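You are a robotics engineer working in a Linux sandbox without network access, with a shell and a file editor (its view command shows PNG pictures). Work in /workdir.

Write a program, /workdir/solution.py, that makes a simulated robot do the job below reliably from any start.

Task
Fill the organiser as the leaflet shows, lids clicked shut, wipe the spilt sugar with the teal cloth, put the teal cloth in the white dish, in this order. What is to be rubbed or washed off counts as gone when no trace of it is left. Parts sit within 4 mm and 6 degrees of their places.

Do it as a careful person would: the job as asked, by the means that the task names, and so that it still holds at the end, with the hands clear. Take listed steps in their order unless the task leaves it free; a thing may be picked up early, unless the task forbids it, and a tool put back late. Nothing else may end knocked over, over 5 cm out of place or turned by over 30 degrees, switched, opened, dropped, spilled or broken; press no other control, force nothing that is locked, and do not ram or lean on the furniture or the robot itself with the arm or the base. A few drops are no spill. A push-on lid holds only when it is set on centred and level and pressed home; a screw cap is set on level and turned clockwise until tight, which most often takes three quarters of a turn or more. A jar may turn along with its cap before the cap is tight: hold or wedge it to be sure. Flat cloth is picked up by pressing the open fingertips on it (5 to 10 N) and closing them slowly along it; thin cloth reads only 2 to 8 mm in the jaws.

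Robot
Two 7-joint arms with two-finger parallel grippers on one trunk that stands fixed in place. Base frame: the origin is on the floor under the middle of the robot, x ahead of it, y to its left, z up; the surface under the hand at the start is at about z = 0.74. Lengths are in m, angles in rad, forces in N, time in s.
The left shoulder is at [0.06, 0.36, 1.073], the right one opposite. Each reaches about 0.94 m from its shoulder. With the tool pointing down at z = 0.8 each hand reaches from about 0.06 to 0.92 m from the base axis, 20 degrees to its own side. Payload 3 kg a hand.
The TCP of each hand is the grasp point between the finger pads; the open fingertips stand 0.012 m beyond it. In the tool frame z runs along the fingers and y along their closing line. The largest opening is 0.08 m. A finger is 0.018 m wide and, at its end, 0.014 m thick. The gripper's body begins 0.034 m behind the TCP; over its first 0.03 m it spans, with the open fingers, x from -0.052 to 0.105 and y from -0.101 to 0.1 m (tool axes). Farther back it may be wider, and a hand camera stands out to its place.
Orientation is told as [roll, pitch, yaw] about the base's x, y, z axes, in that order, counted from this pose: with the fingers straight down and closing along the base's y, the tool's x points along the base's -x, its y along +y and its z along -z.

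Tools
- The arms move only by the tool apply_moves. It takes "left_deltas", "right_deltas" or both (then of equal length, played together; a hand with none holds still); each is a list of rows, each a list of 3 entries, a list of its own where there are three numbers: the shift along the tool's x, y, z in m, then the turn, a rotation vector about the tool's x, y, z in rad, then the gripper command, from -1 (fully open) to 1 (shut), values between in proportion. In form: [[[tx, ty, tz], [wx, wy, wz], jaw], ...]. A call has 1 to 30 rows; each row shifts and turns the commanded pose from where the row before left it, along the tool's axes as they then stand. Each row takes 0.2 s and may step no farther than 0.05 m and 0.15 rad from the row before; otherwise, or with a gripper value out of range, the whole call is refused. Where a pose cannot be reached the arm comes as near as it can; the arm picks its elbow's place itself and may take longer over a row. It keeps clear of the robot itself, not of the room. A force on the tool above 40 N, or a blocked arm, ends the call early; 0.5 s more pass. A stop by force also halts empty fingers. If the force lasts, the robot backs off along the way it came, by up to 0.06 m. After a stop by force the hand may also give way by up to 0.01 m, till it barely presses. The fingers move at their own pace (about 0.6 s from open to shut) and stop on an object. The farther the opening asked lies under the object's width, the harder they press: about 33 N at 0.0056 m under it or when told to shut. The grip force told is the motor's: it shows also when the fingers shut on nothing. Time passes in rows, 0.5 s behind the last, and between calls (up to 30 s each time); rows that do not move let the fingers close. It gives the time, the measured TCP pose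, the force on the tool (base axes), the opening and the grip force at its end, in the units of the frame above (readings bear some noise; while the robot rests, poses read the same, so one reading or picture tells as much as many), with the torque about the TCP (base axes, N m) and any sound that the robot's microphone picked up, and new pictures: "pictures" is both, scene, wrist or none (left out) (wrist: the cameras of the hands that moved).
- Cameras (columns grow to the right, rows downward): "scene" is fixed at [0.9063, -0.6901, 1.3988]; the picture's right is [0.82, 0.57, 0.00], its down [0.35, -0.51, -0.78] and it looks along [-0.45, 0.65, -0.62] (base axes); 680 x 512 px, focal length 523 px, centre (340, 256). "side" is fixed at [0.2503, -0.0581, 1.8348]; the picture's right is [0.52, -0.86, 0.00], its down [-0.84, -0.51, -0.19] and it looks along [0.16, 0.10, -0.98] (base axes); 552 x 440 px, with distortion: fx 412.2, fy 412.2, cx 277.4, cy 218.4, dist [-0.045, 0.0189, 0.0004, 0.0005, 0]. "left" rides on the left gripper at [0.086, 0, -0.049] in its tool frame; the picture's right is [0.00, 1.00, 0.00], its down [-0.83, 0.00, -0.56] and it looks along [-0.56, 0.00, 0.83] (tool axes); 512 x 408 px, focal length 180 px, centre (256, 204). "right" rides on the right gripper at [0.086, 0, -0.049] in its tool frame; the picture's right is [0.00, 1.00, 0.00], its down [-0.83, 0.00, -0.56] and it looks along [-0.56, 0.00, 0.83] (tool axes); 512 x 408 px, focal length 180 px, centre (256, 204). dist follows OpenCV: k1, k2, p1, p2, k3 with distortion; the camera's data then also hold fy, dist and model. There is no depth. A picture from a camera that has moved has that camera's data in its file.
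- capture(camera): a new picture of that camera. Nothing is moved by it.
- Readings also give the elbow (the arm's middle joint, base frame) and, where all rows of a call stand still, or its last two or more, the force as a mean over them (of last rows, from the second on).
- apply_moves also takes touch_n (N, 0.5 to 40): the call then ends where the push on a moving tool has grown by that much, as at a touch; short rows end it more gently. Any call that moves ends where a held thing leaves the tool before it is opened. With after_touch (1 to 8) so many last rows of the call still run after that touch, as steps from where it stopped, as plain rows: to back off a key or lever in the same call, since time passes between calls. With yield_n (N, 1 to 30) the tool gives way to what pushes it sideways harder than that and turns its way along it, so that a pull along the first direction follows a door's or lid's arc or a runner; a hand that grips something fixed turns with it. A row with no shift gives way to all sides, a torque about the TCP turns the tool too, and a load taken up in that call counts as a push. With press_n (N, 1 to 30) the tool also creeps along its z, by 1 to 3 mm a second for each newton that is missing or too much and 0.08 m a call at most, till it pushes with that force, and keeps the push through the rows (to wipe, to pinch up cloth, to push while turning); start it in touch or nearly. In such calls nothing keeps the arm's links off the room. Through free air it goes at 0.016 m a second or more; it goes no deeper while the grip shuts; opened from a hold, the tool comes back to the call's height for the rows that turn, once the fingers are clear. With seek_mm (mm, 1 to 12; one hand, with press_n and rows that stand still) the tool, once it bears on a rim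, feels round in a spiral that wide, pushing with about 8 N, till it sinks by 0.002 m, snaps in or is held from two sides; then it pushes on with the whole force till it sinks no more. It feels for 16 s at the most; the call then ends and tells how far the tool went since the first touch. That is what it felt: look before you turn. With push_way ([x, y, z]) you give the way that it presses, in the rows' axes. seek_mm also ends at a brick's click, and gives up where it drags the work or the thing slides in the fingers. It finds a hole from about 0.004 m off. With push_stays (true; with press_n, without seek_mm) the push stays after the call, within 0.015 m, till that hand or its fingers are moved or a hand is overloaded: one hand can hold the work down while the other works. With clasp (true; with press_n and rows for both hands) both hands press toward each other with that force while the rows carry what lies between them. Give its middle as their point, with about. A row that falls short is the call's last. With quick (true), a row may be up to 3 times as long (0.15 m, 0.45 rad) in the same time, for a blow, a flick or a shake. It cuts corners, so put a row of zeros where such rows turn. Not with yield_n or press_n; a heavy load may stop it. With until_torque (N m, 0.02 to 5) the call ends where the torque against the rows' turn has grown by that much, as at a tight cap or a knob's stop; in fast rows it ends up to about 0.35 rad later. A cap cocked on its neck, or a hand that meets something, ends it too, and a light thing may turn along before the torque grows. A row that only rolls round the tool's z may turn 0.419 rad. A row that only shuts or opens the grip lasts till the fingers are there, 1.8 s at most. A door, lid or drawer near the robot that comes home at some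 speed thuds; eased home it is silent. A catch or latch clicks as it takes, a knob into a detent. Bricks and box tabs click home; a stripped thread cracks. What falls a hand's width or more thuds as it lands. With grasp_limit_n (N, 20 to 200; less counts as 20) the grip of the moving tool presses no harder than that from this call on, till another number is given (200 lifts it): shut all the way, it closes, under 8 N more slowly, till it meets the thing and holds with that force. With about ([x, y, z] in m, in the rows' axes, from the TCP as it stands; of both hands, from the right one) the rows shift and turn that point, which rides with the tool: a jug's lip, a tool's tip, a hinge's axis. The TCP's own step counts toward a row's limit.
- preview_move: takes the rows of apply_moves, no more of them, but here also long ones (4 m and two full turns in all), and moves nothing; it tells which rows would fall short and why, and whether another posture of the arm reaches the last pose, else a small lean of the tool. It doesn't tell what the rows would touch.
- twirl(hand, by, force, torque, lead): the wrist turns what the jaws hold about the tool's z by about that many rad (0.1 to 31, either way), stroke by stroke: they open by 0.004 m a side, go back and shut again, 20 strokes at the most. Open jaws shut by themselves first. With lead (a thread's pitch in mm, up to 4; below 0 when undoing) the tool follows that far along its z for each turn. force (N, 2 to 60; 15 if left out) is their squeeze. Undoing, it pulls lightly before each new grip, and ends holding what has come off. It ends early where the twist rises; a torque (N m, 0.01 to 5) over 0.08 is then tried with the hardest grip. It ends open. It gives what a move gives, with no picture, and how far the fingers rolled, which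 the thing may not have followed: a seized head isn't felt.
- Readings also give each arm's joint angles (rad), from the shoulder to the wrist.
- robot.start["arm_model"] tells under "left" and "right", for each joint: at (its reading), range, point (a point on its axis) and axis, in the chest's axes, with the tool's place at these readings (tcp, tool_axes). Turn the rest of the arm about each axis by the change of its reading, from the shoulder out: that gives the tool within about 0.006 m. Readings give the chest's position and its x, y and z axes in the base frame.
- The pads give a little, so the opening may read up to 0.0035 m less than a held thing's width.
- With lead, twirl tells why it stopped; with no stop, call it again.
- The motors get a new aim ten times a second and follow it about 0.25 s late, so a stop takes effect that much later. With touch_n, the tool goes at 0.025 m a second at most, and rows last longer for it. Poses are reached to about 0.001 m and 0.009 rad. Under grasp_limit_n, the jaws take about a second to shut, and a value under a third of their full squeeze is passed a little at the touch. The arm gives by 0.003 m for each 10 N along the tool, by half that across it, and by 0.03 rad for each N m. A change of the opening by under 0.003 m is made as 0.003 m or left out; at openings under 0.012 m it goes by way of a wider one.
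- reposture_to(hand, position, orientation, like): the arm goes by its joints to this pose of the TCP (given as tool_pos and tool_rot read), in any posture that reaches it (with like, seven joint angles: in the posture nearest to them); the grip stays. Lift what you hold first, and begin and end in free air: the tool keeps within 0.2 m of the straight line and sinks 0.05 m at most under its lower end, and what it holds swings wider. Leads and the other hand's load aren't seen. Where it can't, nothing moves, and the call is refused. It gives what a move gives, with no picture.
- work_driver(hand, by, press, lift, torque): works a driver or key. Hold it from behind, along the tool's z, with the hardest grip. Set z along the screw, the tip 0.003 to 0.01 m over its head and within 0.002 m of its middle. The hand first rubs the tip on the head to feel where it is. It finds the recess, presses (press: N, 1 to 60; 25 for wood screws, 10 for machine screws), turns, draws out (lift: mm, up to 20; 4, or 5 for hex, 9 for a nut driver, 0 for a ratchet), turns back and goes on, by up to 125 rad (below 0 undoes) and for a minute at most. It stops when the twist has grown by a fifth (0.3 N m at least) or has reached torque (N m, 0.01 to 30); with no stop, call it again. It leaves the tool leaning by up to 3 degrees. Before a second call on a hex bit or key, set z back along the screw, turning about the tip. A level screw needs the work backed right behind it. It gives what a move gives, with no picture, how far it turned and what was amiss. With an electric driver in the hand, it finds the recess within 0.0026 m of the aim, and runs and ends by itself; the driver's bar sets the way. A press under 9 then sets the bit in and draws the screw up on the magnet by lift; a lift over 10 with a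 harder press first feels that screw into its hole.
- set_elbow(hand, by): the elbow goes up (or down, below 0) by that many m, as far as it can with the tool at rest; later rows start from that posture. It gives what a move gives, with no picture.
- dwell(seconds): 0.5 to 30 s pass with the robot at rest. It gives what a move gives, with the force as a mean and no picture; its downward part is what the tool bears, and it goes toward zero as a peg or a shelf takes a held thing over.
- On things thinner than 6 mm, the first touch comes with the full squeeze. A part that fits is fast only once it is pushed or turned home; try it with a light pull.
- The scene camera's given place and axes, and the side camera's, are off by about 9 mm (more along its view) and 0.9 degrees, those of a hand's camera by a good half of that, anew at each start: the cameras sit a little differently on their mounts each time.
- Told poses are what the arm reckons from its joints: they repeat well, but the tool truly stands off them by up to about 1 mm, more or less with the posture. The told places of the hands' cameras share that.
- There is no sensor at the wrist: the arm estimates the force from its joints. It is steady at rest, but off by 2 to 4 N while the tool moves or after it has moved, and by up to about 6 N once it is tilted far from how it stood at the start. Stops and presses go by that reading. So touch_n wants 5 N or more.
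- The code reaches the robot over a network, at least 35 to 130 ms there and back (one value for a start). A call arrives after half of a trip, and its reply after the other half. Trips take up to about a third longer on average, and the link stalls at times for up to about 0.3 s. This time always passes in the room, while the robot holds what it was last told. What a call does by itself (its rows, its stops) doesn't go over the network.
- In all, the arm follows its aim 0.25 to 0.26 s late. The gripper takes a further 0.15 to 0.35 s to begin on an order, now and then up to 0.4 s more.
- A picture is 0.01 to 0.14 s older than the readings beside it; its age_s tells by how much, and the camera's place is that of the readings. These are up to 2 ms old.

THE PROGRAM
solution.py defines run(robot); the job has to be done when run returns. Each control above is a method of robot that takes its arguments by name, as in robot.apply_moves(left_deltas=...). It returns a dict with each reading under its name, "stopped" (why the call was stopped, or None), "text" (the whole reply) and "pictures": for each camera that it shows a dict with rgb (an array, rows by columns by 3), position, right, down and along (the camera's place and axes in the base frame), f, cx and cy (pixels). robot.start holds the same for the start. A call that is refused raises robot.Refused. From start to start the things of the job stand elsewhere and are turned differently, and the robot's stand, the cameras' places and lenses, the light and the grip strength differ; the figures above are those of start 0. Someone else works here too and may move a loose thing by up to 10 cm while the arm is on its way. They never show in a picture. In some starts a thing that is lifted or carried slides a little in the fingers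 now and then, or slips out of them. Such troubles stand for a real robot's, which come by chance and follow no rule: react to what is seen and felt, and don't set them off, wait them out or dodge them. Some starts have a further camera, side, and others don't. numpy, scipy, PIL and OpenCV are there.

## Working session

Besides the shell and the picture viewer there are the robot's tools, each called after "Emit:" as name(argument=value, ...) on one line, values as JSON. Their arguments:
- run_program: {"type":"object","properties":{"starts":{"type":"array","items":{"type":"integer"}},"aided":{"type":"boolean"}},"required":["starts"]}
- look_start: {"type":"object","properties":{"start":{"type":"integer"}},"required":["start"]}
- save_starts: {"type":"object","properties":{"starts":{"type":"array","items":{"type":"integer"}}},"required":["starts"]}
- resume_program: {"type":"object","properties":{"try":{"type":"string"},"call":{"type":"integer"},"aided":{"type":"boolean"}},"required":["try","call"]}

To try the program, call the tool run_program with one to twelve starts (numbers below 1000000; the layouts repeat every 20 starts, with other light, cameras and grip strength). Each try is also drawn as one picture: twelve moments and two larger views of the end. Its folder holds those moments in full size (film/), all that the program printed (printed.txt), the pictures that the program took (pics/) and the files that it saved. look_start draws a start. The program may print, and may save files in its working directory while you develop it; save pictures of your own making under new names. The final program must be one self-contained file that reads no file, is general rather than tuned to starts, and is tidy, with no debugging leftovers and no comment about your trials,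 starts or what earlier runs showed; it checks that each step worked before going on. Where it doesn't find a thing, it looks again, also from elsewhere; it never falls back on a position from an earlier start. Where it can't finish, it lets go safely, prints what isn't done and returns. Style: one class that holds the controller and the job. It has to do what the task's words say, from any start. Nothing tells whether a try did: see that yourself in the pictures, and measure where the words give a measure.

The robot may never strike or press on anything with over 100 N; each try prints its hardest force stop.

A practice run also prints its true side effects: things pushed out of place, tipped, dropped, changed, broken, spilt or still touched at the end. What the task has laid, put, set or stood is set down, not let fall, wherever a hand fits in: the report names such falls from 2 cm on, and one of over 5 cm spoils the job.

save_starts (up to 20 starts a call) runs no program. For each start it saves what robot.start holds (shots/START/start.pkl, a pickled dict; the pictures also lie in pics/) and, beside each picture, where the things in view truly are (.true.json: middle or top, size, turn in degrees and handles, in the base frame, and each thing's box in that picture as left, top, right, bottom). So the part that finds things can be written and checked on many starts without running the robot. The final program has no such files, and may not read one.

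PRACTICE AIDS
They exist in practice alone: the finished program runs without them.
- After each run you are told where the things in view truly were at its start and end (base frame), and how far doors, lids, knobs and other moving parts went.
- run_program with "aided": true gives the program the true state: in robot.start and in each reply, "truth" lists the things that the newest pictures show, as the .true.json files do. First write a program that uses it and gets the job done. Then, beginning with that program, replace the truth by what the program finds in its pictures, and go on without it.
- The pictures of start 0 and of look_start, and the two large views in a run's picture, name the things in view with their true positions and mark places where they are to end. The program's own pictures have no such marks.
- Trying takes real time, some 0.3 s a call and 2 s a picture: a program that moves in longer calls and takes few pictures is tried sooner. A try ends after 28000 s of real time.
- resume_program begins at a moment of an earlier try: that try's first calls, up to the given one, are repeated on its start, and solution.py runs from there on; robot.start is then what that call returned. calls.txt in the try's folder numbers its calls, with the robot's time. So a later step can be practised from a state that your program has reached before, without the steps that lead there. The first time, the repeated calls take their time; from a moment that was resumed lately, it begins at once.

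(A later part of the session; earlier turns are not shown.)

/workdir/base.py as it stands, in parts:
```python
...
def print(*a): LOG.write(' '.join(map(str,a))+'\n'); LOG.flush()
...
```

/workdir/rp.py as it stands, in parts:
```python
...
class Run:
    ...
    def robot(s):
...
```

```bash
cd /workdir; grep -H "dwell\|reposture" runs/038_start*/calls.txt; awk '{printf "%s:%s:%s ", $1,$2,substr($4,1,3)}' runs/038_start111/calls.txt | cut -c1-5000; ls runs/038_start111/pics/*.png | xargs -n1 basename | sed 's/.png//' | tr '\n' ' '
```

```text
runs/038_start108/calls.txt:64 143.4 s reposture_to
runs/038_start108/calls.txt:210 408.6 s reposture_to
runs/038_start108/calls.txt:260 521.5 s reposture_to
runs/038_start109/calls.txt:99 199.9 s dwell
runs/038_start109/calls.txt:111 238.8 s reposture_to
runs/038_start110/calls.txt:209 401.0 s reposture_to
runs/038_start111/calls.txt:96 181.8 s dwell
runs/038_start111/calls.txt:108 215.1 s reposture_to
runs/038_start111/calls.txt:180 426.9 s reposture_to
runs/038_start111/calls.txt:235 568.2 s reposture_to
runs/038_start111/calls.txt:310 779.2 s reposture_to
runs/038_start111/calls.txt:329 841.2 s reposture_to
runs/038_start113/calls.txt:270 453.3 s reposture_to
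1:5.2:app 2:10.1:app 3:14.3:app 4:14.3:cap 5:17.7:app 6:17.8:cap 7:20.7:app 8:20.8:cap 9:24.1:app 10:24.2:cap 11:31.1:app 12:35.3:app 13:35.4:cap 14:38.7:app 15:38.8:cap 16:41.7:app 17:41.8:cap 18:45.1:app 19:45.2:cap 20:51.3:app 21:51.5:cap 22:54.6:app 23:54.7:cap 24:57.9:app 25:57.9:cap 26:61.0:app 27:61.1:cap 28:64.2:app 29:64.3:cap 30:71.2:app 31:73.0:app 32:79.7:app 33:80.6:app 34:80.7:cap 35:83.8:app 36:83.8:cap 37:86.9:app 38:87.0:cap 39:90.0:app 40:90.2:cap 41:93.2:app 42:93.3:cap 43:107.9:app 44:108.0:pre 45:108.0:pre 46:114.9:app 47:115.6:app 48:115.7:cap 49:117.2:app 50:117.2:cap 51:117.5:pre 52:119.8:app 53:121.5:app 54:121.5:cap 55:121.7:pre 56:124.9:app 57:125.0:cap 58:129.4:app 59:130.6:app 60:131.9:app 61:132.0:cap 62:133.5:app 63:133.8:pre 64:133.9:pre 65:137.9:app 66:138.0:cap 67:139.5:app 68:139.5:cap 69:139.7:pre 70:142.1:app 71:144.5:app 72:144.6:cap 73:144.9:pre 74:149.0:app 75:149.1:cap 76:155.2:app 77:156.3:app 78:157.7:app 79:157.8:cap 80:159.3:app 81:159.6:pre 82:159.6:pre 83:164.5:app 84:164.5:cap 85:166.0:app 86:166.0:cap 87:166.2:pre 88:169.2:app 89:170.9:app 90:171.0:cap 91:171.2:pre 92:175.9:app 93:176.0:cap 94:177.2:app 95:179.7:app 96:181.8:dwe 97:183.9:app 98:186.4:app 99:186.5:cap 100:189.7:app 101:189.8:cap 102:192.9:app 103:193.0:cap 104:196.2:app 105:196.3:cap 106:210.6:app 107:212.3:app 108:215.1:rep 109:221.8:app 110:222.6:app 111:222.6:cap 112:226.0:app 113:226.1:cap 114:229.2:app 115:229.3:cap 116:232.6:app 117:232.7:cap 118:254.6:app 119:256.2:app 120:256.2:pre 121:256.3:pre 122:263.8:app 123:265.6:app 124:270.4:app 125:273.6:app 126:275.3:app 127:280.0:app 128:280.1:cap 129:283.4:app 130:283.5:cap 131:286.5:app 132:286.6:cap 133:289.9:app 134:289.9:cap 135:299.2:pre 136:299.3:pre 137:303.9:app 138:308.8:app 139:310.6:app 140:314.1:app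 141:314.1:cap 142:317.4:app 143:317.5:cap 144:320.6:app 145:320.6:cap 146:323.9:app 147:324.0:cap 148:332.7:pre 149:332.8:pre 150:336.4:app 151:341.3:app 152:343.1:app 153:348.5:app 154:348.6:cap 155:351.9:app 156:351.9:cap 157:354.8:app 158:354.9:cap 159:358.2:app 160:358.2:cap 161:365.0:app 162:369.3:app 163:369.4:cap 164:372.6:app 165:372.7:cap 166:375.6:app 167:375.7:cap 168:379.0:app 169:379.0:cap 170:397.3:app 171:397.4:cap 172:400.7:app 173:400.8:cap 174:403.9:app 175:404.1:cap 176:407.4:app 177:407.4:cap 178:423.1:app 179:424.7:app 180:426.9:rep 181:426.9:pre 182:427.0:pre 183:433.7:app 184:435.6:app 185:440.6:app 186:442.3:app 187:445.6:app 188:445.6:cap 189:448.9:app 190:449.0:cap 191:452.2:app 192:452.2:cap 193:455.6:app 194:455.6:cap 195:464.9:pre 196:465.0:pre 197:468.6:app 198:473.5:app 199:475.2:app 200:480.1:app 201:480.2:cap 202:483.5:app 203:483.5:cap 204:486.6:app 205:486.7:cap 206:490.0:app 207:490.1:cap 208:499.0:pre 209:499.0:pre 210:503.7:app 211:508.6:app 212:510.3:app 213:513.8:app 214:513.9:cap 215:517.1:app 216:517.2:cap 217:520.3:app 218:520.4:cap 219:523.7:app 220:523.8:cap 221:533.1:pre 222:533.1:pre 223:536.9:app 224:541.8:app 225:543.6:app 226:549.0:app 227:549.1:cap 228:552.4:app 229:552.5:cap 230:555.4:app 231:555.5:cap 232:558.8:app 233:558.9:cap 234:565.7:app 235:568.2:rep 236:572.4:app 237:572.5:cap 238:575.9:app 239:575.9:cap 240:578.9:app 241:579.0:cap 242:582.3:app 243:582.4:cap 244:603.1:app 245:609.8:app 246:610.8:app 247:610.9:cap 248:614.2:app 249:614.3:cap 250:617.4:app 251:617.5:cap 252:620.8:app 253:620.9:cap 254:635.4:app 255:636.9:app 256:637.0:pre 257:637.1:pre 258:643.8:app 259:645.8:app 260:650.6:app 261:652.4:app 262:657.3:app 263:657.4:cap 264:660.7:app 265:660.8:cap 266:663.9:app 267:664.0:cap 268:667.3:app 269:667.4:cap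 270:676.5:pre 271:676.5:pre 272:681.2:app 273:686.0:app 274:687.8:app 275:691.3:app 276:691.4:cap 277:694.7:app 278:694.7:cap 279:697.8:app 280:697.9:cap 281:701.2:app 282:701.3:cap 283:710.3:pre 284:710.3:pre 285:715.0:app 286:719.9:app 287:721.7:app 288:725.1:app 289:725.2:cap 290:728.6:app 291:728.6:cap 292:731.8:app 293:731.8:cap 294:735.2:app 295:735.2:cap 296:744.3:pre 297:744.3:pre 298:748.0:app 299:752.9:app 300:754.7:app 301:760.1:app 302:760.3:cap 303:763.6:app 304:763.7:cap 305:766.6:app 306:766.7:cap 307:770.0:app 308:770.1:cap 309:776.9:app 310:779.2:rep 311:783.5:app 312:783.5:cap 313:786.9:app 314:786.9:cap 315:789.9:app 316:789.9:cap 317:793.3:app 318:793.3:cap 319:812.3:app 320:812.4:cap 321:815.8:app 322:815.8:cap 323:819.0:app 324:819.0:cap 325:822.4:app 326:822.5:cap 327:837.4:app 328:838.9:app 329:841.2:rep 
000_left 000_right 000_scene 000_side 006_right 008_right 011_right 013_right 017_left 020_left 022_left 025_left 028_left 030_left 033_left 035_left 038_left 045_right 047_right 050_right 052_right 055_right 063_left 065_left 070_left 073_left 078_left 084_left 086_left 090_left 094_left 099_left 104_left 106_left 111_left 115_left 122_left 124_left 126_left 129_left 137_left 139_left 141_left 143_left 156_right 158_right 161_right 163_right 171_right 173_right 176_right 178_right 186_right 188_right 190_right 192_right 196_left 198_left 200_left 202_left 205_left 207_left 209_left 211_left 224_right 226_right 228_right 230_right 238_right 240_right 242_right 244_right 252_right 254_right 256_right 258_right 266_right 268_right 270_right 272_right 277_left 279_left 281_left 283_left 288_left 290_left 292_left 294_left 305_right 307_right 309_right 311_right 319_right 321_right 323_right 325_right 333_right 335_right 337_right 339_right 347_right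 349_right 351_right 353_right 357_left 359_left 361_left 364_left 366_left 368_left 370_left 372_left 
```

View /workdir/runs/038_start111/film.png

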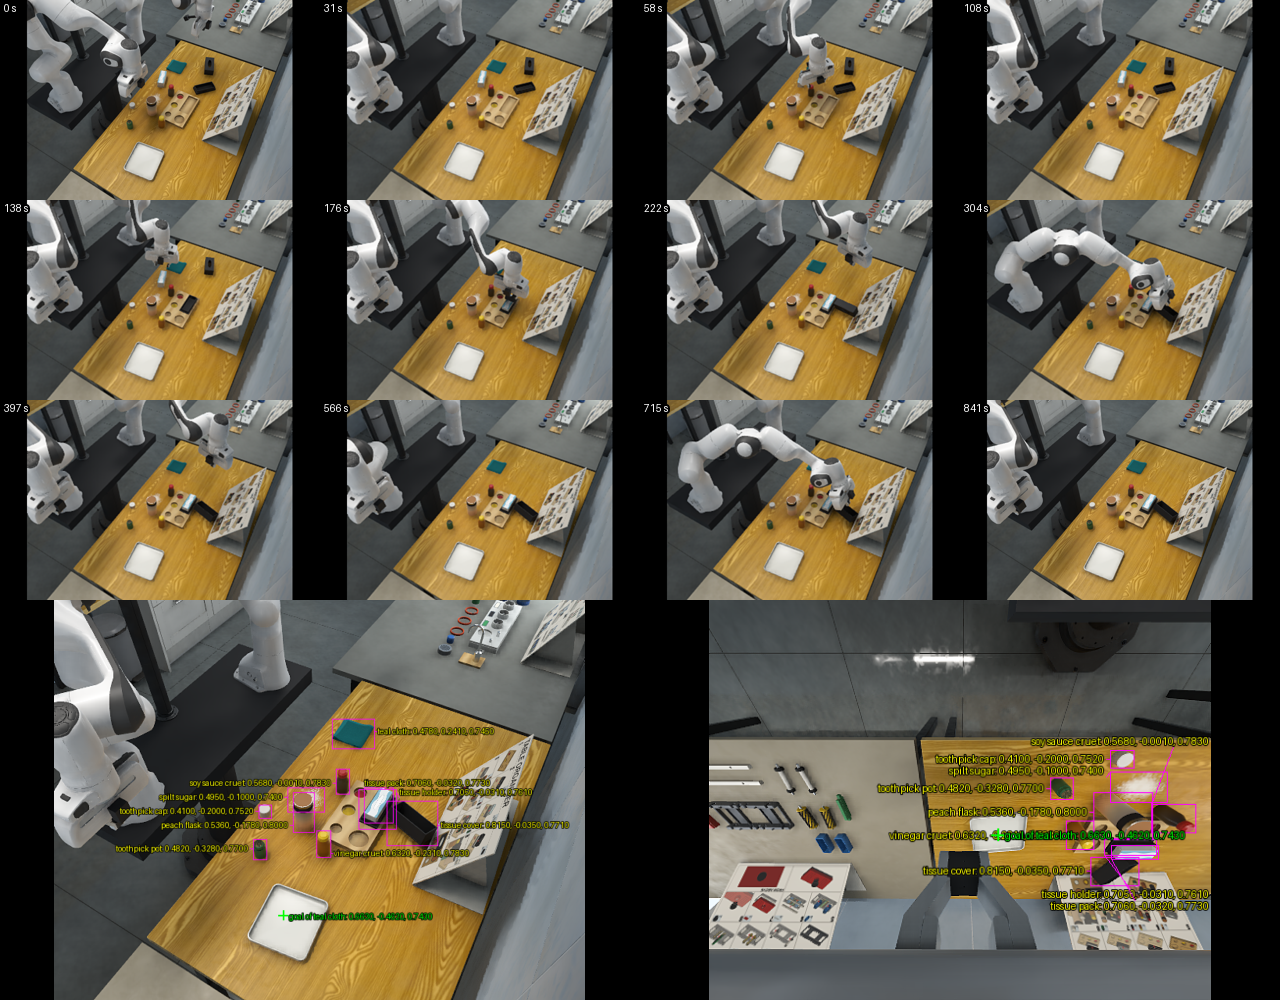

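```bash
cd /workdir; cat src/c_planning.py
```

```text
# ------------------------------------------------------------------------- planning

CELL = 0.002
GAP_COSTS = {0.004: 4.0, 0.006: 2.0, 0.010: 0.8, 0.016: 0.25, 0.024: 0.0}
ABOVE_PARTS = TABLE + 0.125
BETWEEN_HANDS = np.array([0.48, 0, TABLE])
REGRASP_COST = 6.0


def cells_of(points):
    """Row and column of the terrain's cells under some points."""
    cells = ((points[..., :2] + (0, 1)) / CELL).astype(int)
    return np.clip(cells[..., 0], 0, 699), np.clip(cells[..., 1], 0, 999)


def heights_of(scene, *without):
    """A map of the heights of the scene's things."""
    heights = np.full((700, 1000), TABLE, np.float32)
    for name in scene.keys() - without:
        points = transform(scene[name], SHAPES[name].points)
        np.maximum.at(heights, cells_of(points), points[:, 2])
    return cv2.morphologyEx(heights, cv2.MORPH_CLOSE, np.ones((5, 5)))


def floor_of(scene):
    """A map of the heights of the bare tray, with its pockets, and of the table."""
    heights = heights_of({"tray": scene["tray"]})
    for pocket in POCKETS:
        rows, columns = cells_of(transform(scene["tray"], pocket))
        paint(heights, np.column_stack([columns, rows]), TABLE + POCKET_FLOOR, 0)
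    return cv2.erode(heights, np.ones((5, 5)))


def terrain_of(scene, *without):
    """Maps of the scene's heights, with the things widened by each of the gaps in turn."""
    heights = heights_of(scene, *without)
    discs = [cv2.getStructuringElement(cv2.MORPH_ELLIPSE, (2 * round(gap / CELL) + 1,) * 2)
             for gap in GAP_COSTS]
    return np.dstack([cv2.dilate(heights, disc) for disc in discs])


def headroom(terrain, hand, pose, body):
    """How far a body that rides on the tool stays over the terrain, for each of the gaps."""
    points = np.vstack([transform(pose, body), forearm_points(hand, pose)])
    return (points[:, 2:] - terrain[cells_of(points)]).min(axis=0)


def pose_cost(terrain, hand, pose, body):
    """Cost of coming straight down to a pose: infinite if it is out of reach or blocked."""
    cost = max(strain(hand, raised(pose, height)) for height in (0, 0.1))
    if cost == np.inf:
        return cost
    clear = headroom(terrain, hand, pose, body) > 0.0025
    lean = np.arccos(np.clip(-pose[2, 2], -1, 1))
    return cost + 0.75 * lean + min(itertools.compress(GAP_COSTS.values(), clear), default=np.inf)


def route(terrain, table, hand, start, end, body, floor):
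    """The poses of a low way from start to end that clears the terrain and a floor."""
    line = [start, *waypoints(hand, start, end, 0.025)]
    sideways = unit(np.cross((0, 0, 1), end[:3, 3] - start[:3, 3]))
    terrain, ways = np.maximum(terrain[..., -1:], floor), []
    least_bend = min(0.2, *(wrist_bend(hand, raised(pose, 0.05)) for pose in (start, end)))
    for detour in (0, -0.06, 0.06, -0.12, 0.12):
        way = [shifted(pose, sideways * detour * np.sin(angle))
               for pose, angle in zip(line, np.linspace(0, np.pi, len(line)))]
        heights = maximum_filter1d([
            pose[2, 3] + max(0, 0.018 - headroom(terrain, hand, pose, body)[0],
                             min(0.15, 0.3 * (least_bend - wrist_bend(hand, pose))))
            for pose in way], 3)
        heights = np.minimum(np.maximum.accumulate(heights),
                             np.maximum.accumulate(heights[::-1])[::-1])
        way = [raised(pose, height - pose[2, 3]) for pose, height in zip(way, heights)]
        overhang = 0 if table is None else 0.06 - inset(table, np.array(way)[:, :3, 3]).min()
        ways.append((heights.mean() + 0.15 * abs(detour) + 2 * max(0, overhang)
                     + 0.03 * max(min(10, strain(hand, pose)) for pose in way), way))
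    way = min(ways, key=lambda entry: entry[0])[1]
    return [way[0], *way, way[-1], end]


def viewpoints(terrain, hand, point, angles, aside=0.0):
    """Poses from which the hand's camera looks at a point; angles: turn, lean and distance.

    aside: how far from the fingers' side of the picture's middle the point is to show.
    """
    outward = (point - SHOULDERS[hand]) * (1, 1, 0)
    easiest = unit(outward) * 0.5 - outward
    terrain, poses = np.maximum(terrain, ABOVE_PARTS), []
    for turn, lean, distance in angles:
        tool = tool_pose((0, 0, 0), np.arctan2(outward[1], outward[0]) + turn, lean)
        camera = tool @ CAMERA_MOUNT @ pose_of(roll=aside)
        tool = shifted(tool, point - distance * camera[:3, 2] - camera[:3, 3])
        choices = (shifted(tool, share * easiest + (0, 0, rise))
                   for share in (0, 0.25, 0.5, 0.75, 1) for rise in (0, 0.04, 0.08))
        poses += itertools.islice((
            pose for pose in choices if strain(hand, pose) < 1
            and headroom(terrain, hand, pose, hand_points(FULL_OPENING))[-1] > 0.02), 1)
    return poses


def spins(name, step=np.pi / 18):
    """The turns about its upright axis that leave a thing looking the same."""
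    return [pose_of(yaw=yaw) for yaw in np.arange(0, 2 * np.pi - 0.01, SHAPES[name].turn or step)]


def hold_of(pose, width, cost):
    """A tool's pose on a part of some width, with the openings for taking and leaving it."""
    wide = min(FULL_OPENING, width + (0.024 if width > 0.01 else 0.016))
    return SimpleNamespace(pose=pose, width=width, cost=cost, wide=wide,
                           narrow=min(wide, width + 0.012))


@functools.cache
def holds(name):
    """The tool's poses in a part's frame at which the hand can hold it."""
    surface, found = cKDTree(SHAPES[name].points), []
    for way in PARTS[name].grips if name in PARTS else CLOTH_GRIPS:
        for lean in way.leans:
            pose = tool_pose((way.x, way.y, way.depth + tip_depth(lean)), way.yaw, lean)
            pose = pose_of(roll=-way.roll) @ shifted(pose, -PAD_MIDDLE * pose[:3, 2] * (1, 1, 0))
            if surface.query(transform(pose, HAND_POINTS))[0].min() > 0.004:
                found.append(hold_of(pose, way.width, way.cost))
    return found


def grasps(terrain, name, pose, wide, tilts=(0,)):
    """For each hand and hold, the best few tool poses on a part at this pose, with their costs.

    tilts: how far the part may be tipped from that pose, to settle into it once it is let go.
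    """
    found = {}
    for index, hold in enumerate(holds(name)):
        body = hand_points(hold.wide if wide else hold.narrow)
        for spin, tilt in itertools.product(spins(name), tilts):
            tool = pose @ spin @ hold.pose
            if tilt:
                tool = raised(tool @ pose_of(pitch=tilt), abs(tilt) * SHAPES[name].radius)
            if abs(tool[2, 1]) > (0.5 if SHAPES[name].turn else 0.12) or tool[2, 2] > -0.57:
                continue
            for hand in HANDS:
                if (cost := pose_cost(terrain, hand, tool, body) + 10 * abs(tilt)) < np.inf:
                    found.setdefault((hand, index), []).append((cost, tool))
    return {key: sorted(tools, key=lambda entry: entry[0])[:5] for key, tools in found.items()}


def carry_cost(hand, pick, place):
    """Cost of the wrist's turn on a low way between two poses, and of its nearly flipping there."""
    turn = abs(wrist_turn(hand, pick)[0] - wrist_turn(hand, place)[0])
    bends = [wrist_bend(hand, raised(pose, 0.06))
             for pose in waypoints(hand, pick, place, 0.2, 0.6)[:-1]]
    return 0.1 * turn + 5 * (0.2 - min([0.2, *bends]))


def transfers(name, picks, places, extra_cost=0.0, seat=False):
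    """Plans that take a part from one of the picks to one of the places in the same hold."""
    plans = []
    for hand, index in sorted(picks.keys() & places.keys()):
        hold = holds(name)[index]
        for (pick_cost, pick), (place_cost, place) in itertools.product(picks[hand, index],
                                                                        places[hand, index]):
            cost = pick_cost + place_cost + hold.cost + carry_cost(hand, pick, place) + extra_cost
            plans.append(SimpleNamespace(name=name, hand=hand, hold=hold, pick=pick, place=place,
                                         seat=seat, cost=cost, key=(name, hand, index)))
    return plans


def free_spots(terrain, table, start, end, radius, count):
    """Some bare places on the table, as near as may be to the way from start to end."""
    grid = np.mgrid[0.2:1:0.02, -0.7:0.7:0.02, TABLE:1].reshape(3, -1).T
    disc = np.vstack([circle(radius * share, 0, count=16) for share in (0, 0.33, 0.67, 1)])
    bare = terrain[cells_of(grid[:, None] + disc)][..., -1].max(axis=1) < TABLE + 0.001
    grid, spots = grid[bare & (inset(table, grid) > radius + 0.04)], []
    detours = 1.2 * np.linalg.norm(grid - start, axis=1) + np.linalg.norm(grid - end, axis=1)
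    for spot in grid[detours.argsort()]:
        if len(spots) < count and all(np.linalg.norm(spot - other) > 0.07 for other in spots):
            spots.append(spot)
    return spots


def resting_place(scene, table, hand, tool, held):
    """A pose near the tool's, turned alike, at which its load rests on a bare part of the table."""
    model, terrain = SHAPES[held.shape], terrain_of(scene, held.name)
    lowest = transform(tool @ held.pose, model.points)[:, 2].min()
    under = np.append(transform(tool @ held.pose, model.centre)[:2], lowest)
    spots = free_spots(terrain, table, under, under, model.radius, 12) or [(*under[:2], TABLE)]
    body = hand_points(FULL_OPENING)
    return min((shifted(tool, spot - under) for spot in spots),
               key=lambda place: pose_cost(terrain, hand, raised(place, 0.004), body))


def seat_of(scene, name):
    return scene["tray"] @ PARTS[name].seat


def seat_terrain(scene, name):
    """The terrain round a part's seat, without the parts that are stacked there."""
    seat, earlier = PARTS[name].seat[:2, 3], list(PARTS)[:list(PARTS).index(name)]
    stack = [other for other in earlier if (PARTS[other].seat[:2, 3] == seat).all()]
    return terrain_of(scene, name, *stack)


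def seat_plans(scene, name):
    """Plans that take a part straight to its seat."""
    picks = grasps(terrain_of(scene, name), name, scene[name], wide=True)
    places = grasps(seat_terrain(scene, name), name, seat_of(scene, name), wide=False)
    return transfers(name, picks, places, seat=True)


def relay_plans(scene, table, name, tipped=False):
    """Plans that set a part down where it can be taken anew, on its cheapest way to its seat."""
    terrain, seat, radius = terrain_of(scene, name), seat_of(scene, name), SHAPES[name].radius
    picks = grasps(terrain, name, scene[name], wide=True)
    if not picks:
        return []
    middle = transform(scene[name], SHAPES[name].centre)
    turns = UPRIGHT if scene[name][2, 2] > 0.9 else (*UPRIGHT, (0, np.pi / 2))
    spots = free_spots(terrain, table, middle, seat[:3, 3], radius, 5)
    spots += free_spots(terrain, table, BETWEEN_HANDS, BETWEEN_HANDS, radius + 0.02, 4)
    stops = []
    for spot, rest in itertools.product(spots, rests(name, np.pi / 6, turns)):
        places = onward = grasps(terrain, name, shifted(rest, spot), wide=True)
        if tipped:
            places = {**grasps(terrain, name, shifted(rest, spot), True, (-LEAN_STEP, LEAN_STEP)),
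                      **onward}
        stops.append(SimpleNamespace(places=places, picks=onward,
                                     way=np.linalg.norm(spot - middle)))

    seats = grasps(seat_terrain(scene, name), name, seat, wide=False)
    remaining = defaultdict(lambda: np.inf, {key: tools[0][0] for key, tools in seats.items()})
    for _, stop in itertools.product(range(4), stops):
        stop.cost = REGRASP_COST + min((tools[0][0] + holds(name)[key[1]].cost + remaining[key]
                                        for key, tools in stop.picks.items()), default=np.inf)
        for key, tools in stop.places.items():
            remaining[key] = min(remaining[key], tools[0][0] + stop.cost)
    return [plan for stop in stops if stop.cost < np.inf
            for plan in transfers(name, picks, stop.places, stop.cost + 3 * stop.way)]


def pinch(points, tool):
    """The hold that shutting fingers get on a thing's points, about at a pose; None if poor."""
    local = transform(inverse(tool), points)
    beside = np.abs(local[:, [0, 2]] - (0, PAD_MIDDLE)).max(axis=1) - 0.008
    between = local[beside < 0]
    if len(between) < 4:
        return None
    low, high = between[:, 1].min(), between[:, 1].max()
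    bulge = np.ptp(local[beside < 0.004, 1]) - (high - low)
    sides = between[between[:, 1] < low + 0.001], between[between[:, 1] > high - 0.001]
    skew = cKDTree(sides[0][:, [0, 2]]).query(sides[1][:, [0, 2]])[0].min()
    hold = hold_of(tool @ pose_of((0, (low + high) / 2, 0)), high - low, 1000 * bulge + 200 * skew)
    hold.wide = hold.narrow
    if not 0.02 < hold.width < FULL_OPENING - 0.01 or hold.cost > 3:
        return None
    hand = transform(hold.pose, hand_points(hold.wide))
    return hold if cKDTree(points).query(hand)[0].min() > 0.003 else None


def rough_plans(scene, name):
    """Plans that pinch a part anyhow, only to lift it out of where it lies."""
    terrain, model, plans = terrain_of(scene, name), SHAPES[name], []
    points, middle = transform(scene[name], model.points), transform(scene[name], model.centre)
    axis = scene[name][:3, np.ptp(model.points, axis=0).argmax()]
    for index, (share, rise, yaw, lean) in enumerate(itertools.product(
            (0, -0.25, 0.25, -0.5, 0.5), (0, 0.004, 0.008), np.arange(24) * np.pi / 12,
            (0, -0.3, 0.3, -0.6, 0.6))):
        place = middle + share * model.radius * axis + (0, 0, rise)
        for hand in HANDS if (hold := pinch(points, tool_pose(place, yaw, lean))) else ():
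            cost = pose_cost(terrain, hand, hold.pose, hand_points(hold.wide))
            if cost < np.inf:
                cost += hold.cost + 4 * abs(share) + 300 * rise
                plans.append(SimpleNamespace(
                    name=name, hand=hand, hold=hold, pick=hold.pose, place=hold.pose, cost=cost,
                    key=(name, "rough", index)))
    return plans


def drag_plans(scene, table, name):
    """Plans that draw a part into the open with the shut fingertips on its top."""
    terrain, heights, body = terrain_of(scene, name), heights_of(scene, name), hand_points(0)
    points = transform(scene[name], SHAPES[name].points)
    middle = transform(scene[name], SHAPES[name].centre)
    top = points[np.linalg.norm((points - middle)[:, :2], axis=1) < 0.01, 2].max()
    picks = [tool_pose((*middle[:2], top + tip_depth(lean)), yaw, lean)
             for yaw in np.arange(12) * np.pi / 6 for lean in FROM_ABOVE[3:-3:3]]
    picks = [(cost, hand, pick) for hand in HANDS for pick in picks
             if (cost := pose_cost(terrain, hand, pick, body)) < np.inf]
    plans = []
    for way, shift in enumerate(circle(0.06, 0, count=16)):
        swept = points + np.linspace(0, 1, 8)[:, None, None] * shift
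        blocked = (heights[cells_of(swept)] > swept[..., 2] + 0.003).mean(axis=1)
        crowding = (terrain[cells_of(swept[-1])][:, -1] > TABLE + 0.001).mean()
        if blocked.max() <= blocked[0] and inset(table, middle + shift) > 0.1:
            for cost, hand, pick in picks:
                place = shifted(pick, shift)
                cost += (pose_cost(terrain, hand, place, body) + 10 * crowding
                         + 10 * np.linalg.norm(middle + shift - BETWEEN_HANDS))
                if cost < np.inf:
                    plans.append(SimpleNamespace(name=name, hand=hand, pick=pick, place=place,
                                                 cost=cost, key=(name, "drag", way)))
    return plans


def press_plans(scene, name):
    """Plans that set the fingertips on the middle of a seated lid."""
    terrain, body, plans = seat_terrain(scene, name), hand_points(PARTS[name].press), []
    for hand, lean, spin in itertools.product(HANDS, FROM_ABOVE[2:-2], spins(name)):
        pose = tool_pose((0, 0, 0), 0, lean)
        tip = transform(pose, np.array([-0.009 * np.sign(lean.round(3)), 0, FINGERTIP]))
        pose = scene[name] @ spin @ shifted(pose, (0, 0, SHAPES[name].height) - tip)
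        if (cost := pose_cost(terrain, hand, raised(pose, -0.002), body)) < np.inf:
            plans.append(SimpleNamespace(hand=hand, pick=pose, place=pose, cost=cost + abs(lean),
                                         key=(name, hand, "press")))
    return plans


def cloth_plans(scene, goals, held=False):
    """Plans that take the cloth to one of the goals, from where it lies or from the hand."""
    terrain, plans = terrain_of(scene, "cloth", "dish"), []
    picks = None if held else grasps(terrain, "cloth", scene["cloth"], wide=True)
    for goal in goals:
        places = grasps(terrain, "cloth", goal, wide=False)
        plans += transfers("cloth", places if held else picks, places)
    return plans


def lanes(terrain, sugar, frame):
    """The turning points of a zigzag of the cloth over some points, across a frame's x axis.

    A lane ends early where the cloth would run into something.
    """
    def free(x, y):
        outline = transform(frame, along_loop(rectangle(0.11, 0.06, 0, (x, y)), 0.005)[0])
        return terrain[cells_of(outline)][:, 0].max() < TABLE + 0.001

    local = transform(inverse(frame), sugar)
    (near, right, _), (far, left, _) = local.min(axis=0), local.max(axis=0)
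    half = max(0.005, (far - near) / 2 - 0.025)
    ends = [left + 0.035, right - 0.035]
    corners = []
    for across in (near + far) / 2 + np.linspace(-half, half, 2 * int(np.ceil(half / 0.02))):
        for end in ends:
            stops = np.linspace(end, np.clip(end, right + 0.015, left - 0.015), 8)
            corners.append((across, next((y for y in stops if free(across, y)), stops[-1]), 0))
        ends.reverse()
    return transform(frame, np.array(corners))
```

```bash
cd /workdir; python - <<'E'
import cv2,numpy as np
d='runs/038_start111/pics/'
n=['111_left','115_left','122_left','124_left','137_left','156_right']
ims=[cv2.imread(d+x+'.png') for x in n]
for im,x in zip(ims,n): cv2.putText(im,x,(4,16),0,0.6,(0,0,255),2)
cv2.imwrite('tmp/a.png',np.vstack([np.hstack(ims[:3]),np.hstack(ims[3:])]))
f=['05_176s','06_222s','07_304s','11_841s']
ims=[cv2.resize(cv2.imread(f'runs/038_start111/film/{x}.png')[170:370,300:560],None,fx=2.6,fy=2.6,interpolation=cv2.INTER_CUBIC) for x in f]
cv2.imwrite('tmp/b.png',np.vstack([np.hstack(ims[:2]),np.hstack(ims[2:])]))
E
```

```text
(no output)
```

View /workdir/tmp/a.png

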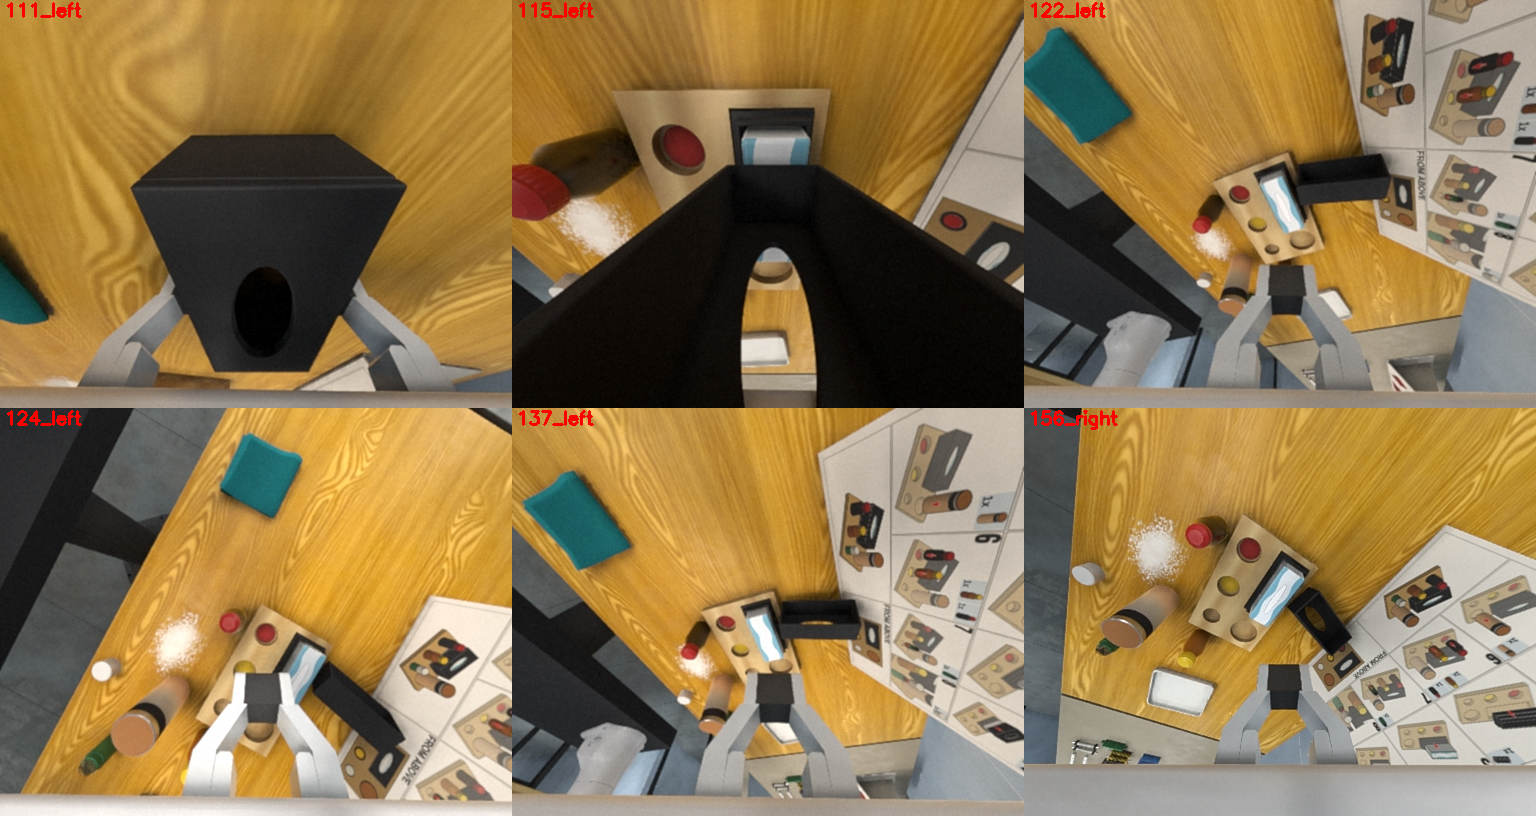

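View /workdir/tmp/b.png

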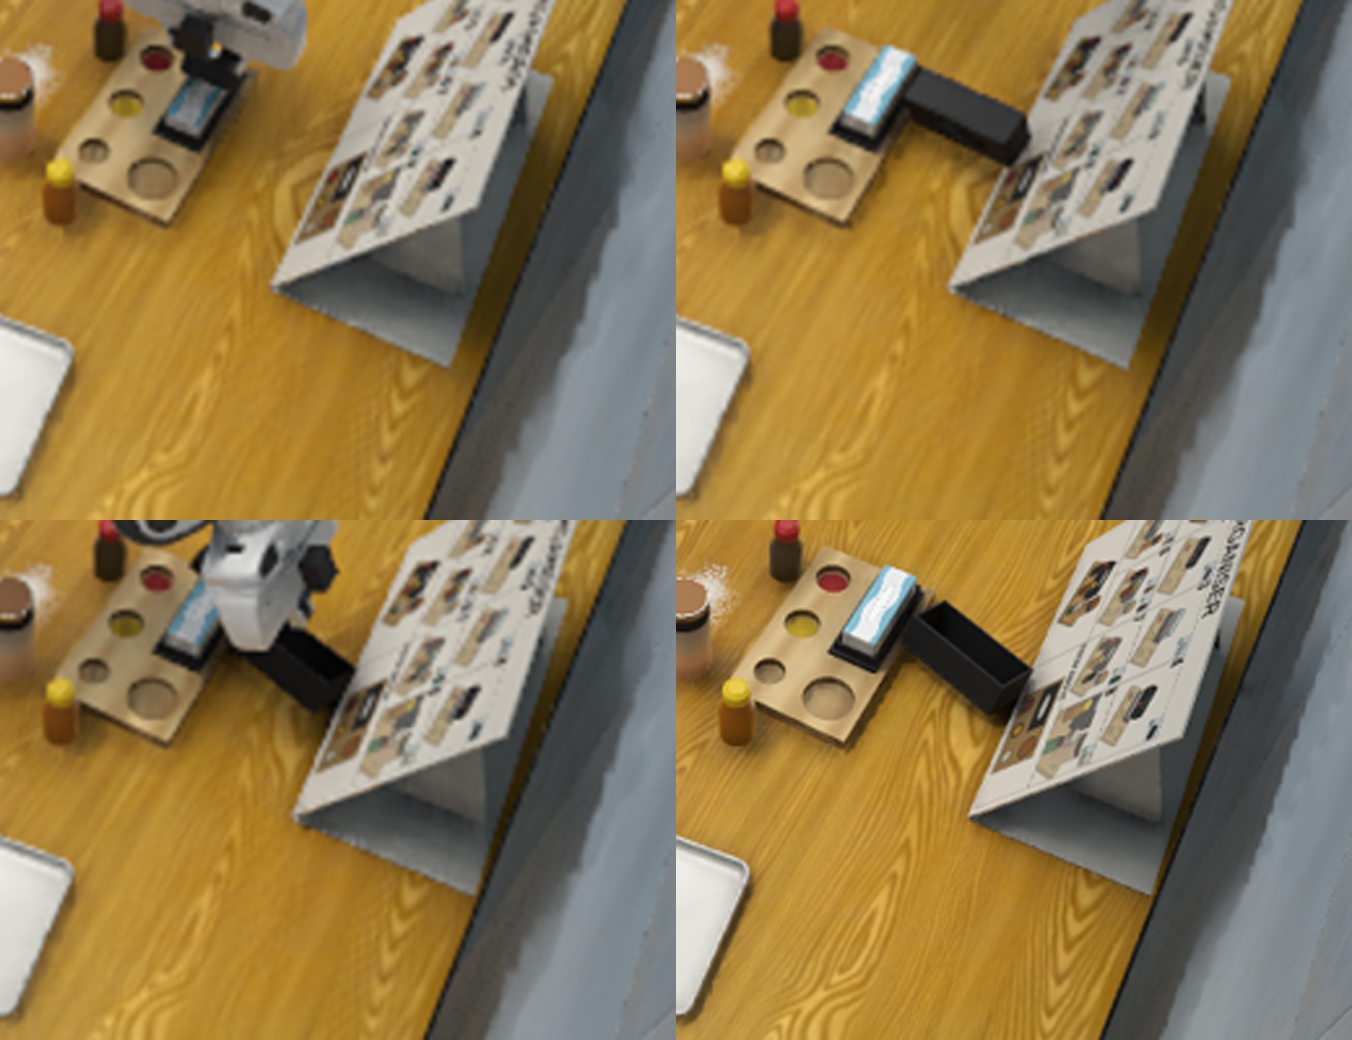

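```bash
cd /workdir; cat src/spy.py; cat src/inject.py; cat > solution.py <<'E'
def run(robot):
    print(robot.start["text"][:1500])
    r = robot.capture(camera="scene")
    for t in r.get("truth", []):
        if "cover" in t["name"] or "leaflet" in t["name"]: print(t)
    robot.capture(camera="side"); robot.capture(camera="right"); robot.capture(camera="left")
E
```

```text
# ======================= development only =======================
import pickle, sys, time, traceback, zlib
LOG=open(globals().get('LOGNAME','log.txt'),'w'); DEPTH=[0]; TRUTH={}; JOB=[None]
def log(*a): LOG.write(' '*DEPTH[0]+' '.join(map(str,a))+'\n'); LOG.flush()
NAMES={'tissue holder':'holder','tissue pack':'pack','tissue cover':'cover','peach flask':'flask','soy sauce cruet':'soy','vinegar cruet':'vinegar','toothpick pot':'pot','toothpick cap':'cap','teal cloth':'cloth','white dish':'dish','leaflet':'leaflet','spilt sugar':'sugar'}
def f3(x,k=1000): return '['+' '.join('%.1f'%(v*k) for v in np.ravel(x))+']'
def terr(name,P):
    t=TRUTH.get(name.replace('squeezed ',''))
    if name=='tray' and 'sugar' in TRUTH: return 'err'+f3(P[:2,3]-TRUTH['sugar']['centre'][:2]-(0.175,0.025))+f3(heading(P),57.3)
    if not t or P is None: return ''
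    s='err'+f3(transform(P,SHAPES[name].centre)-t['centre'])
    if SHAPES[name].turn and 'yaw' in t: s+=f3(wrapped(heading(P)-np.radians(t['yaw']+90*(name=='leaflet')),SHAPES[name].turn),57.3)
    tilt=np.degrees(np.arccos(np.clip(P[2,2],-1,1)))
    if name!='leaflet' and (tilt>1 or (t.get('tilt') or 0)>1): s+=' tilt %.0f/%s'%(tilt,t.get('tilt'))
    return s
class Spy:
    def __init__(s,robot):
        s.r=robot; s.Refused=robot.Refused; s.n=0; s.pics=0; s.rec=open('rec.pkl','wb') if not globals().get('REPLAY') else None; s.start=robot.start; s.note('start',{},robot.start)
    def note(s,name,k,r):
        if s.rec:
            d={a:b for a,b in r.items() if a!='arm_model'}
            d['pictures']={c:{**p,'rgb':cv2.imencode('.png',p['rgb'])[1]} for c,p in (r.get('pictures') or {}).items() if name!='start'}
            pickle.dump((name,k,d),s.rec); s.rec.flush()
        held=JOB[0] and JOB[0].held and JOB[0].held.name
        for t in r.get('truth') or []:
            if 'centre' not in t or t['name'] not in NAMES: continue
            n=NAMES[t['name']]; old=TRUTH.get(n); TRUTH[n]=t
            if old and n!=held and np.linalg.norm(np.subtract(old['centre'],t['centre']))>0.004: log('MOVED',n,old['centre'],t['centre'],t.get('tilt'))
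    def __getattr__(s,name):
        def call(**k):
            s.n+=1; r=getattr(s.r,name)(**k); s.note(name,k,r); h=JOB[0].hand
            opt={a:(b if not isinstance(b,list) else len(b)) for a,b in k.items()}
            if name=='capture': log('#%d pic %d'%(s.n,s.pics),h); s.pics+=1
            elif name=='preview_move':
                if 'fall short' in r['text']: log('#%d preview'%s.n,r['text'][:170].replace('\n',' '))
            else:
                ex=[x[:200] for x in r['text'].split('\n') if not x.startswith(('left_','right_','clock','chest','left joints','right joints','stops so far')) and 'changed by as much' not in x]
                log('#%d'%s.n,name if name!='apply_moves' else '',*['%s=%s'%(a.replace('_deltas',''),b) for a,b in opt.items()],'t',r['clock'],f3(r[h+'_tool_pos']),f3(r[h+'_tool_rot'],57.3),'F',f3(r[h+'_wrist_force'],1),'w',r[h+'_grip_width'],'q3 %.2f'%r[h+'_joint angles'][2],'STOP' if r['stopped'] else '',ex or '')
            return r
        return call
def show(x):
    if isinstance(x,SimpleNamespace) and hasattr(x,'pick'):
        g=lambda T:'%.0f/%.0f'%(np.degrees(wrist_turn(x.hand,T)[0]),np.degrees(Rotation.from_matrix((T@FINGERS_DOWN)[:3,:3]).as_euler('xyz')[1]))
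        return 'plan(%s %s c%.1f %s>%s %s)'%(x.key,'seat' if getattr(x,'seat',0) else 'DRAG' if x.key[1]=='drag' else 'ROUGH' if x.key[1]=='rough' else 'RELAY' if x.key[0] in PARTS and x.key[2]!='press' else '',x.cost,g(x.pick),g(x.place),f3(x.place[:3,3]))
    if isinstance(x,(str,bool,np.bool_,float,int)) or x is None: return str(x)
    if isinstance(x,list): return str(x) if all(isinstance(v,str) for v in x) else 'list%d'%len(x)
    return '.'
def trace(name):
    f=getattr(Job,name)
    def g(self,*a,**k):
        JOB[0]=self; quiet=name in('recognise','find_missing','measure_hold','reaches','choose','seated')
        if not quiet: log('>',name,*map(show,a))
        DEPTH[0]+=1; t=time.process_time(); before=self.held and self.held.pose
        try: r=f(self,*a,**k)
        finally: DEPTH[0]-=1
        ex=''
        if name=='recognise' and a[0] in self.scene: ex=terr(a[0],self.scene[a[0]])
        if name=='calibrate' and r: C=self.mounts[a[0]].camera; ex=f3(C[:3,3])+f3(Rotation.from_matrix(C[:3,:3]).as_rotvec(),57.3)+terr('tray',self.scene['tray'])
        if name=='measure_hold': ex=terr(self.held.name,a[0].tool@self.held.pose)+(' HOLD CHANGED'+f3(transform(self.held.pose,SHAPES[self.held.name].centre)-transform(before,SHAPES[self.held.name].centre)) if not np.allclose(before,self.held.pose) else '')
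        if name=='bring_on' and a[0] in TRUTH: ex='RESULT '+terr(a[0],seat_of(self.scene,a[0]))
        if not(name=='find_missing' and not r): log('<',name,show(a[0]) if a and quiet else '','FAIL' if r is False or r is np.False_ else show(r),ex,'cpu %.1f'%(time.process_time()-t))
        return r
    setattr(Job,name,g)
for _n in ('survey calibrate recognise locate look_closely find_missing choose bring_on drag approach grasp measure_hold set_down release press_home inspect_organiser take_cloth wipe_up_sugar rub put_cloth_in_dish dish_is_under lay_cloth let_go').split(): trace(_n)
_refit=refit
def refit(views,name,scene,*a,**k):
    r=_refit(views,name,scene,*a,**k); who=sys._getframe(1).f_code.co_name
    if who=='confirm': who=sys._getframe(2).f_code.co_name
    if who in('approach','grasp','release','inspect_organiser','dish_is_under') or who=="find_missing" and r[0]<0.4 or who=='<genexpr>' and sys._getframe(2).f_code.co_name=='release' and r[0]>0.6 or globals().get('VERBOSE'):
        log('fit',who,name,'ev %.2f'%r[0],'moved',f3((r[1]-scene[name])[:3,3]),terr(name,r[1]))
    return r
def _finder(f):
    def g(views,name,*a):
        r=sorted(f(views,name,*a),key=lambda e:-e[0]); c=lambda P:transform(P,SHAPES[name].centre)
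        other=[e[0] for e in r if np.linalg.norm(c(e[1])-c(r[0][1]))>0.015]
        if r: log('found',name,'%.2f'%r[0][0],'next %.2f'%max(other,default=0),f3(c(r[0][1])))
        return r
    return g
find_standing=_finder(find_standing); find_fallen=_finder(find_fallen)
_sugar=find_sugar
def find_sugar(*a):
    r=_sugar(*a); log('sugar',len(r),f3(r.min(0)[:2])+f3(r.max(0)[:2]) if len(r) else '',TRUTH.get('sugar',{}).get('centre')); return r
def run(robot):
    job=Job(Spy(robot)); JOB[0]=job
    try: job.run()
    except Exception: log(traceback.format_exc()); raise
    import resource; log('END',sorted(STEPS.keys()-job.done),'cpu %.0f'%time.process_time(),'rss',resource.getrusage(0).ru_maxrss//1024)
# ---- development only: the program itself opens its hand on the way, to practise recovery
_travel=Job.travel; PLAN={}
def travel(self,end):
    if not PLAN:
        g=PLAN['g']=np.random.default_rng(SEED+zlib.crc32(self.robot.start['pictures']['left']['rgb'][:4].tobytes()))
        PLAN['drops']=list(g.choice(CHOICE,NDROP,replace=False)); log('INJECT plan',*PLAN['drops'])
    g=PLAN['g']
    if self.held and self.held.name in PLAN['drops'] and np.linalg.norm((end-self.tool())[:2,3])>0.06:
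        name=self.held.name; PLAN['drops'].remove(name)
        load=transform(self.held.pose,SHAPES[self.held.shape].points[::3])
        way=route(terrain_of(self.scene,name),self.table,self.hand,self.tool(),end,np.vstack([hand_points(self.width()),load]),TABLE)
        path=self.path(self.tool(),way,0.04); k=int(g.integers(len(path)//3,len(path)-2))
        if g.random()<HARSH and name!='cloth':
            self.play(deltas(path[:k+1],self.jaw())); T=self.tool(); tilt=g.uniform(0.6,1.0)*g.choice([-1,1])
            opts=[raised(T,0.05)@pose_of(pitch=s*tilt) for s in (1,-1)]
            T2=min(opts,key=lambda P:strain(self.hand,P)+3*(P[2,2]>-0.4)); self.move(raised(T,0.05),T2); self.set_opening(FULL_OPENING); how='harsh'
        else:
            self.play(deltas(path[:k+1],self.jaw())[-26:] if k<=26 else deltas(path[:k+1],self.jaw())) if k>26 else None
            self.play((deltas(path[:k+1],self.jaw()) if k<=26 else [])[:-1]+deltas(path[k-1:k+2],-1)); self.openings[self.hand]=FULL_OPENING; how='moving'
        self.note(self.robot.dwell(seconds=1.0)); self.lift(0.09); self.set_opening(0)
        log('INJECT',name,how,'at',f3(self.tool()[:3,3])); return False
    return _travel(self,end)
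Job.travel=travel
```

Emit:
resume_program(try="038_start111", call=92, aided=true)

```text
start 111: the program ran to its end; ended at 176 s after 4 calls; force stops 0; side effects: or cover is still touched; picture: runs/039_start111/film.png
truly, at the start (base frame, m): tissue holder middle [0.731, 0.144, 0.755], turned 47.0 degrees; tissue pack middle [0.462, 0.071, 0.763], turned 108.0 degrees; peach flask middle [0.536, -0.178, 0.8], turned -124.0 degrees; soy sauce cruet middle [0.568, -0.001, 0.783], turned 53.0 degrees; vinegar cruet middle [0.632, -0.231, 0.783], turned -63.0 degrees; toothpick pot middle [0.482, -0.328, 0.77], turned 79.0 degrees; tissue cover middle [0.681, 0.339, 0.762], turned -69.0 degrees; toothpick cap middle [0.41, -0.2, 0.752], turned -45.0 degrees; teal cloth middle [0.478, 0.241, 0.745], its own corners [[0.424, 0.293, 0.741], [0.422, 0.287, 0.744], [0.421, 0.285, 0.746], [0.429, 0.291, 0.749]], 28% lying open; spilt sugar middle [0.495, -0.1, 0.74], turned 90.0 degrees; white dish top [0.663, -0.462, 0.743], turned 98.0 degrees; white dish middle [0.663, -0.462, 0.748], turned -82.0 degrees
truly, at the end (base frame, m): tissue holder middle [0.705, -0.032, 0.761], turned 90.0 degrees; tissue pack middle [0.706, -0.033, 0.771], turned 90.0 degrees; peach flask middle [0.536, -0.178, 0.8], turned -124.0 degrees; soy sauce cruet middle [0.568, -0.001, 0.783], turned 53.0 degrees; vinegar cruet middle [0.632, -0.231, 0.783], turned -63.0 degrees; toothpick pot middle [0.482, -0.328, 0.77], turned 79.0 degrees; tissue cover middle [0.705, 0.0, 0.862], turned -90.0 degrees; toothpick cap middle [0.41, -0.2, 0.752], turned -45.0 degrees; teal cloth middle [0.478, 0.241, 0.745], its own corners [[0.424, 0.293, 0.741],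 [0.422, 0.287, 0.744], [0.421, 0.285, 0.746], [0.429, 0.291, 0.749]], 28% lying open; spilt sugar middle [0.495, -0.1, 0.74], turned 90.0 degrees; white dish top [0.663, -0.462, 0.743], turned 98.0 degrees; leaflet middle [0.958, 0.006, 0.873], turned -88.0 degrees; white dish middle [0.663, -0.462, 0.748], turned -82.0 degrees
clock: 175.9
left_tool_pos: [0.7041, -0.0336, 0.8536]
left_tool_rot: [0.007, 0.007, -1.573]
left_wrist_force: [4.3, -1.1, 6.1]
left_mean force: [1.42, -0.21, 10.76]
left_ft_torque: [0.2, 0.08, -0.05]
left_grip_width: 0.0586
left_grip_force: 39.7
left_joint angles: [0.777, 0.942, -0.335, 1.234, 0.307, 1.012, -1.164]
left_elbow: [0.2941, 0.168, 1.1962]
right_tool_pos: [0.3396, -0.5801, 1.1007]
right_tool_rot: [0.0, -0.002, -0.003]
right_wrist_force: [-1.9, 1.4, -1.9]
right_mean force: [-0.83, 0.54, -2.12]
right_ft_torque: [0.02, 0.06, -0.07]
right_grip_width: 0.08
right_grip_force: 0.2
right_joint angles: [-0.864, -0.637, 0.173, 2.587, 0.112, 1.185, -0.763]
right_elbow: [-0.0091, -0.2579, 1.3748]
left joints allow a turn about the tool's z of: [2.793, -3.491]
chest position: [-0.0004, -0.0001, 1.073]
chest axes: [[1.0, 0.0, 0.0003], [0.0, 1.0, 0.0001], [-0.0003, -0.0001, 1.0]]
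{'name': 'tissue cover', 'centre': [0.705, 0.0, 0.862], 'size': [0.131, 0.059, 0.044], 'yaw': -90.0, 'tilt': 77, 'foot_top_z': [0.793, 0.931]}
{'name': 'leaflet', 'centre': [0.958, 0.006, 0.873], 'size': [0.42, 0.193, 0.265], 'yaw': -88.0, 'tilt': 0, 'foot_top_z': [0.74, 1.005]}
```

```bash
cd /workdir; ls runs/039_start111/pics runs/039_start111/film; python - <<'E'
import cv2,numpy as np,glob
F=sorted(glob.glob('runs/039_start111/pics/*.png')); print(F[-6:])
sc=[f for f in F if 'scene' in f][-1]; sd=[f for f in F if 'side' in f][-1]
a=cv2.resize(cv2.imread(sc)[100:330,290:520],None,fx=3,fy=3,interpolation=cv2.INTER_CUBIC)
b=cv2.resize(cv2.imread(sd),(866,690))
cv2.imwrite('tmp/a.png',np.hstack([a,b]))
E
```

```text
runs/039_start111/film:
00_0s.png
01_14s.png
02_31s.png
03_51s.png
04_64s.png
05_80s.png
06_93s.png
07_115s.png
08_129s.png
09_158s.png
10_176s.png
11_176s.png

runs/039_start111/pics:
116_scene.json
116_scene.png
117_side.json
117_side.png
118_right.json
118_right.png
119_left.json
119_left.png
['runs/039_start111/pics/116_scene.png', 'runs/039_start111/pics/117_side.png', 'runs/039_start111/pics/118_right.png', 'runs/039_start111/pics/119_left.png']
```

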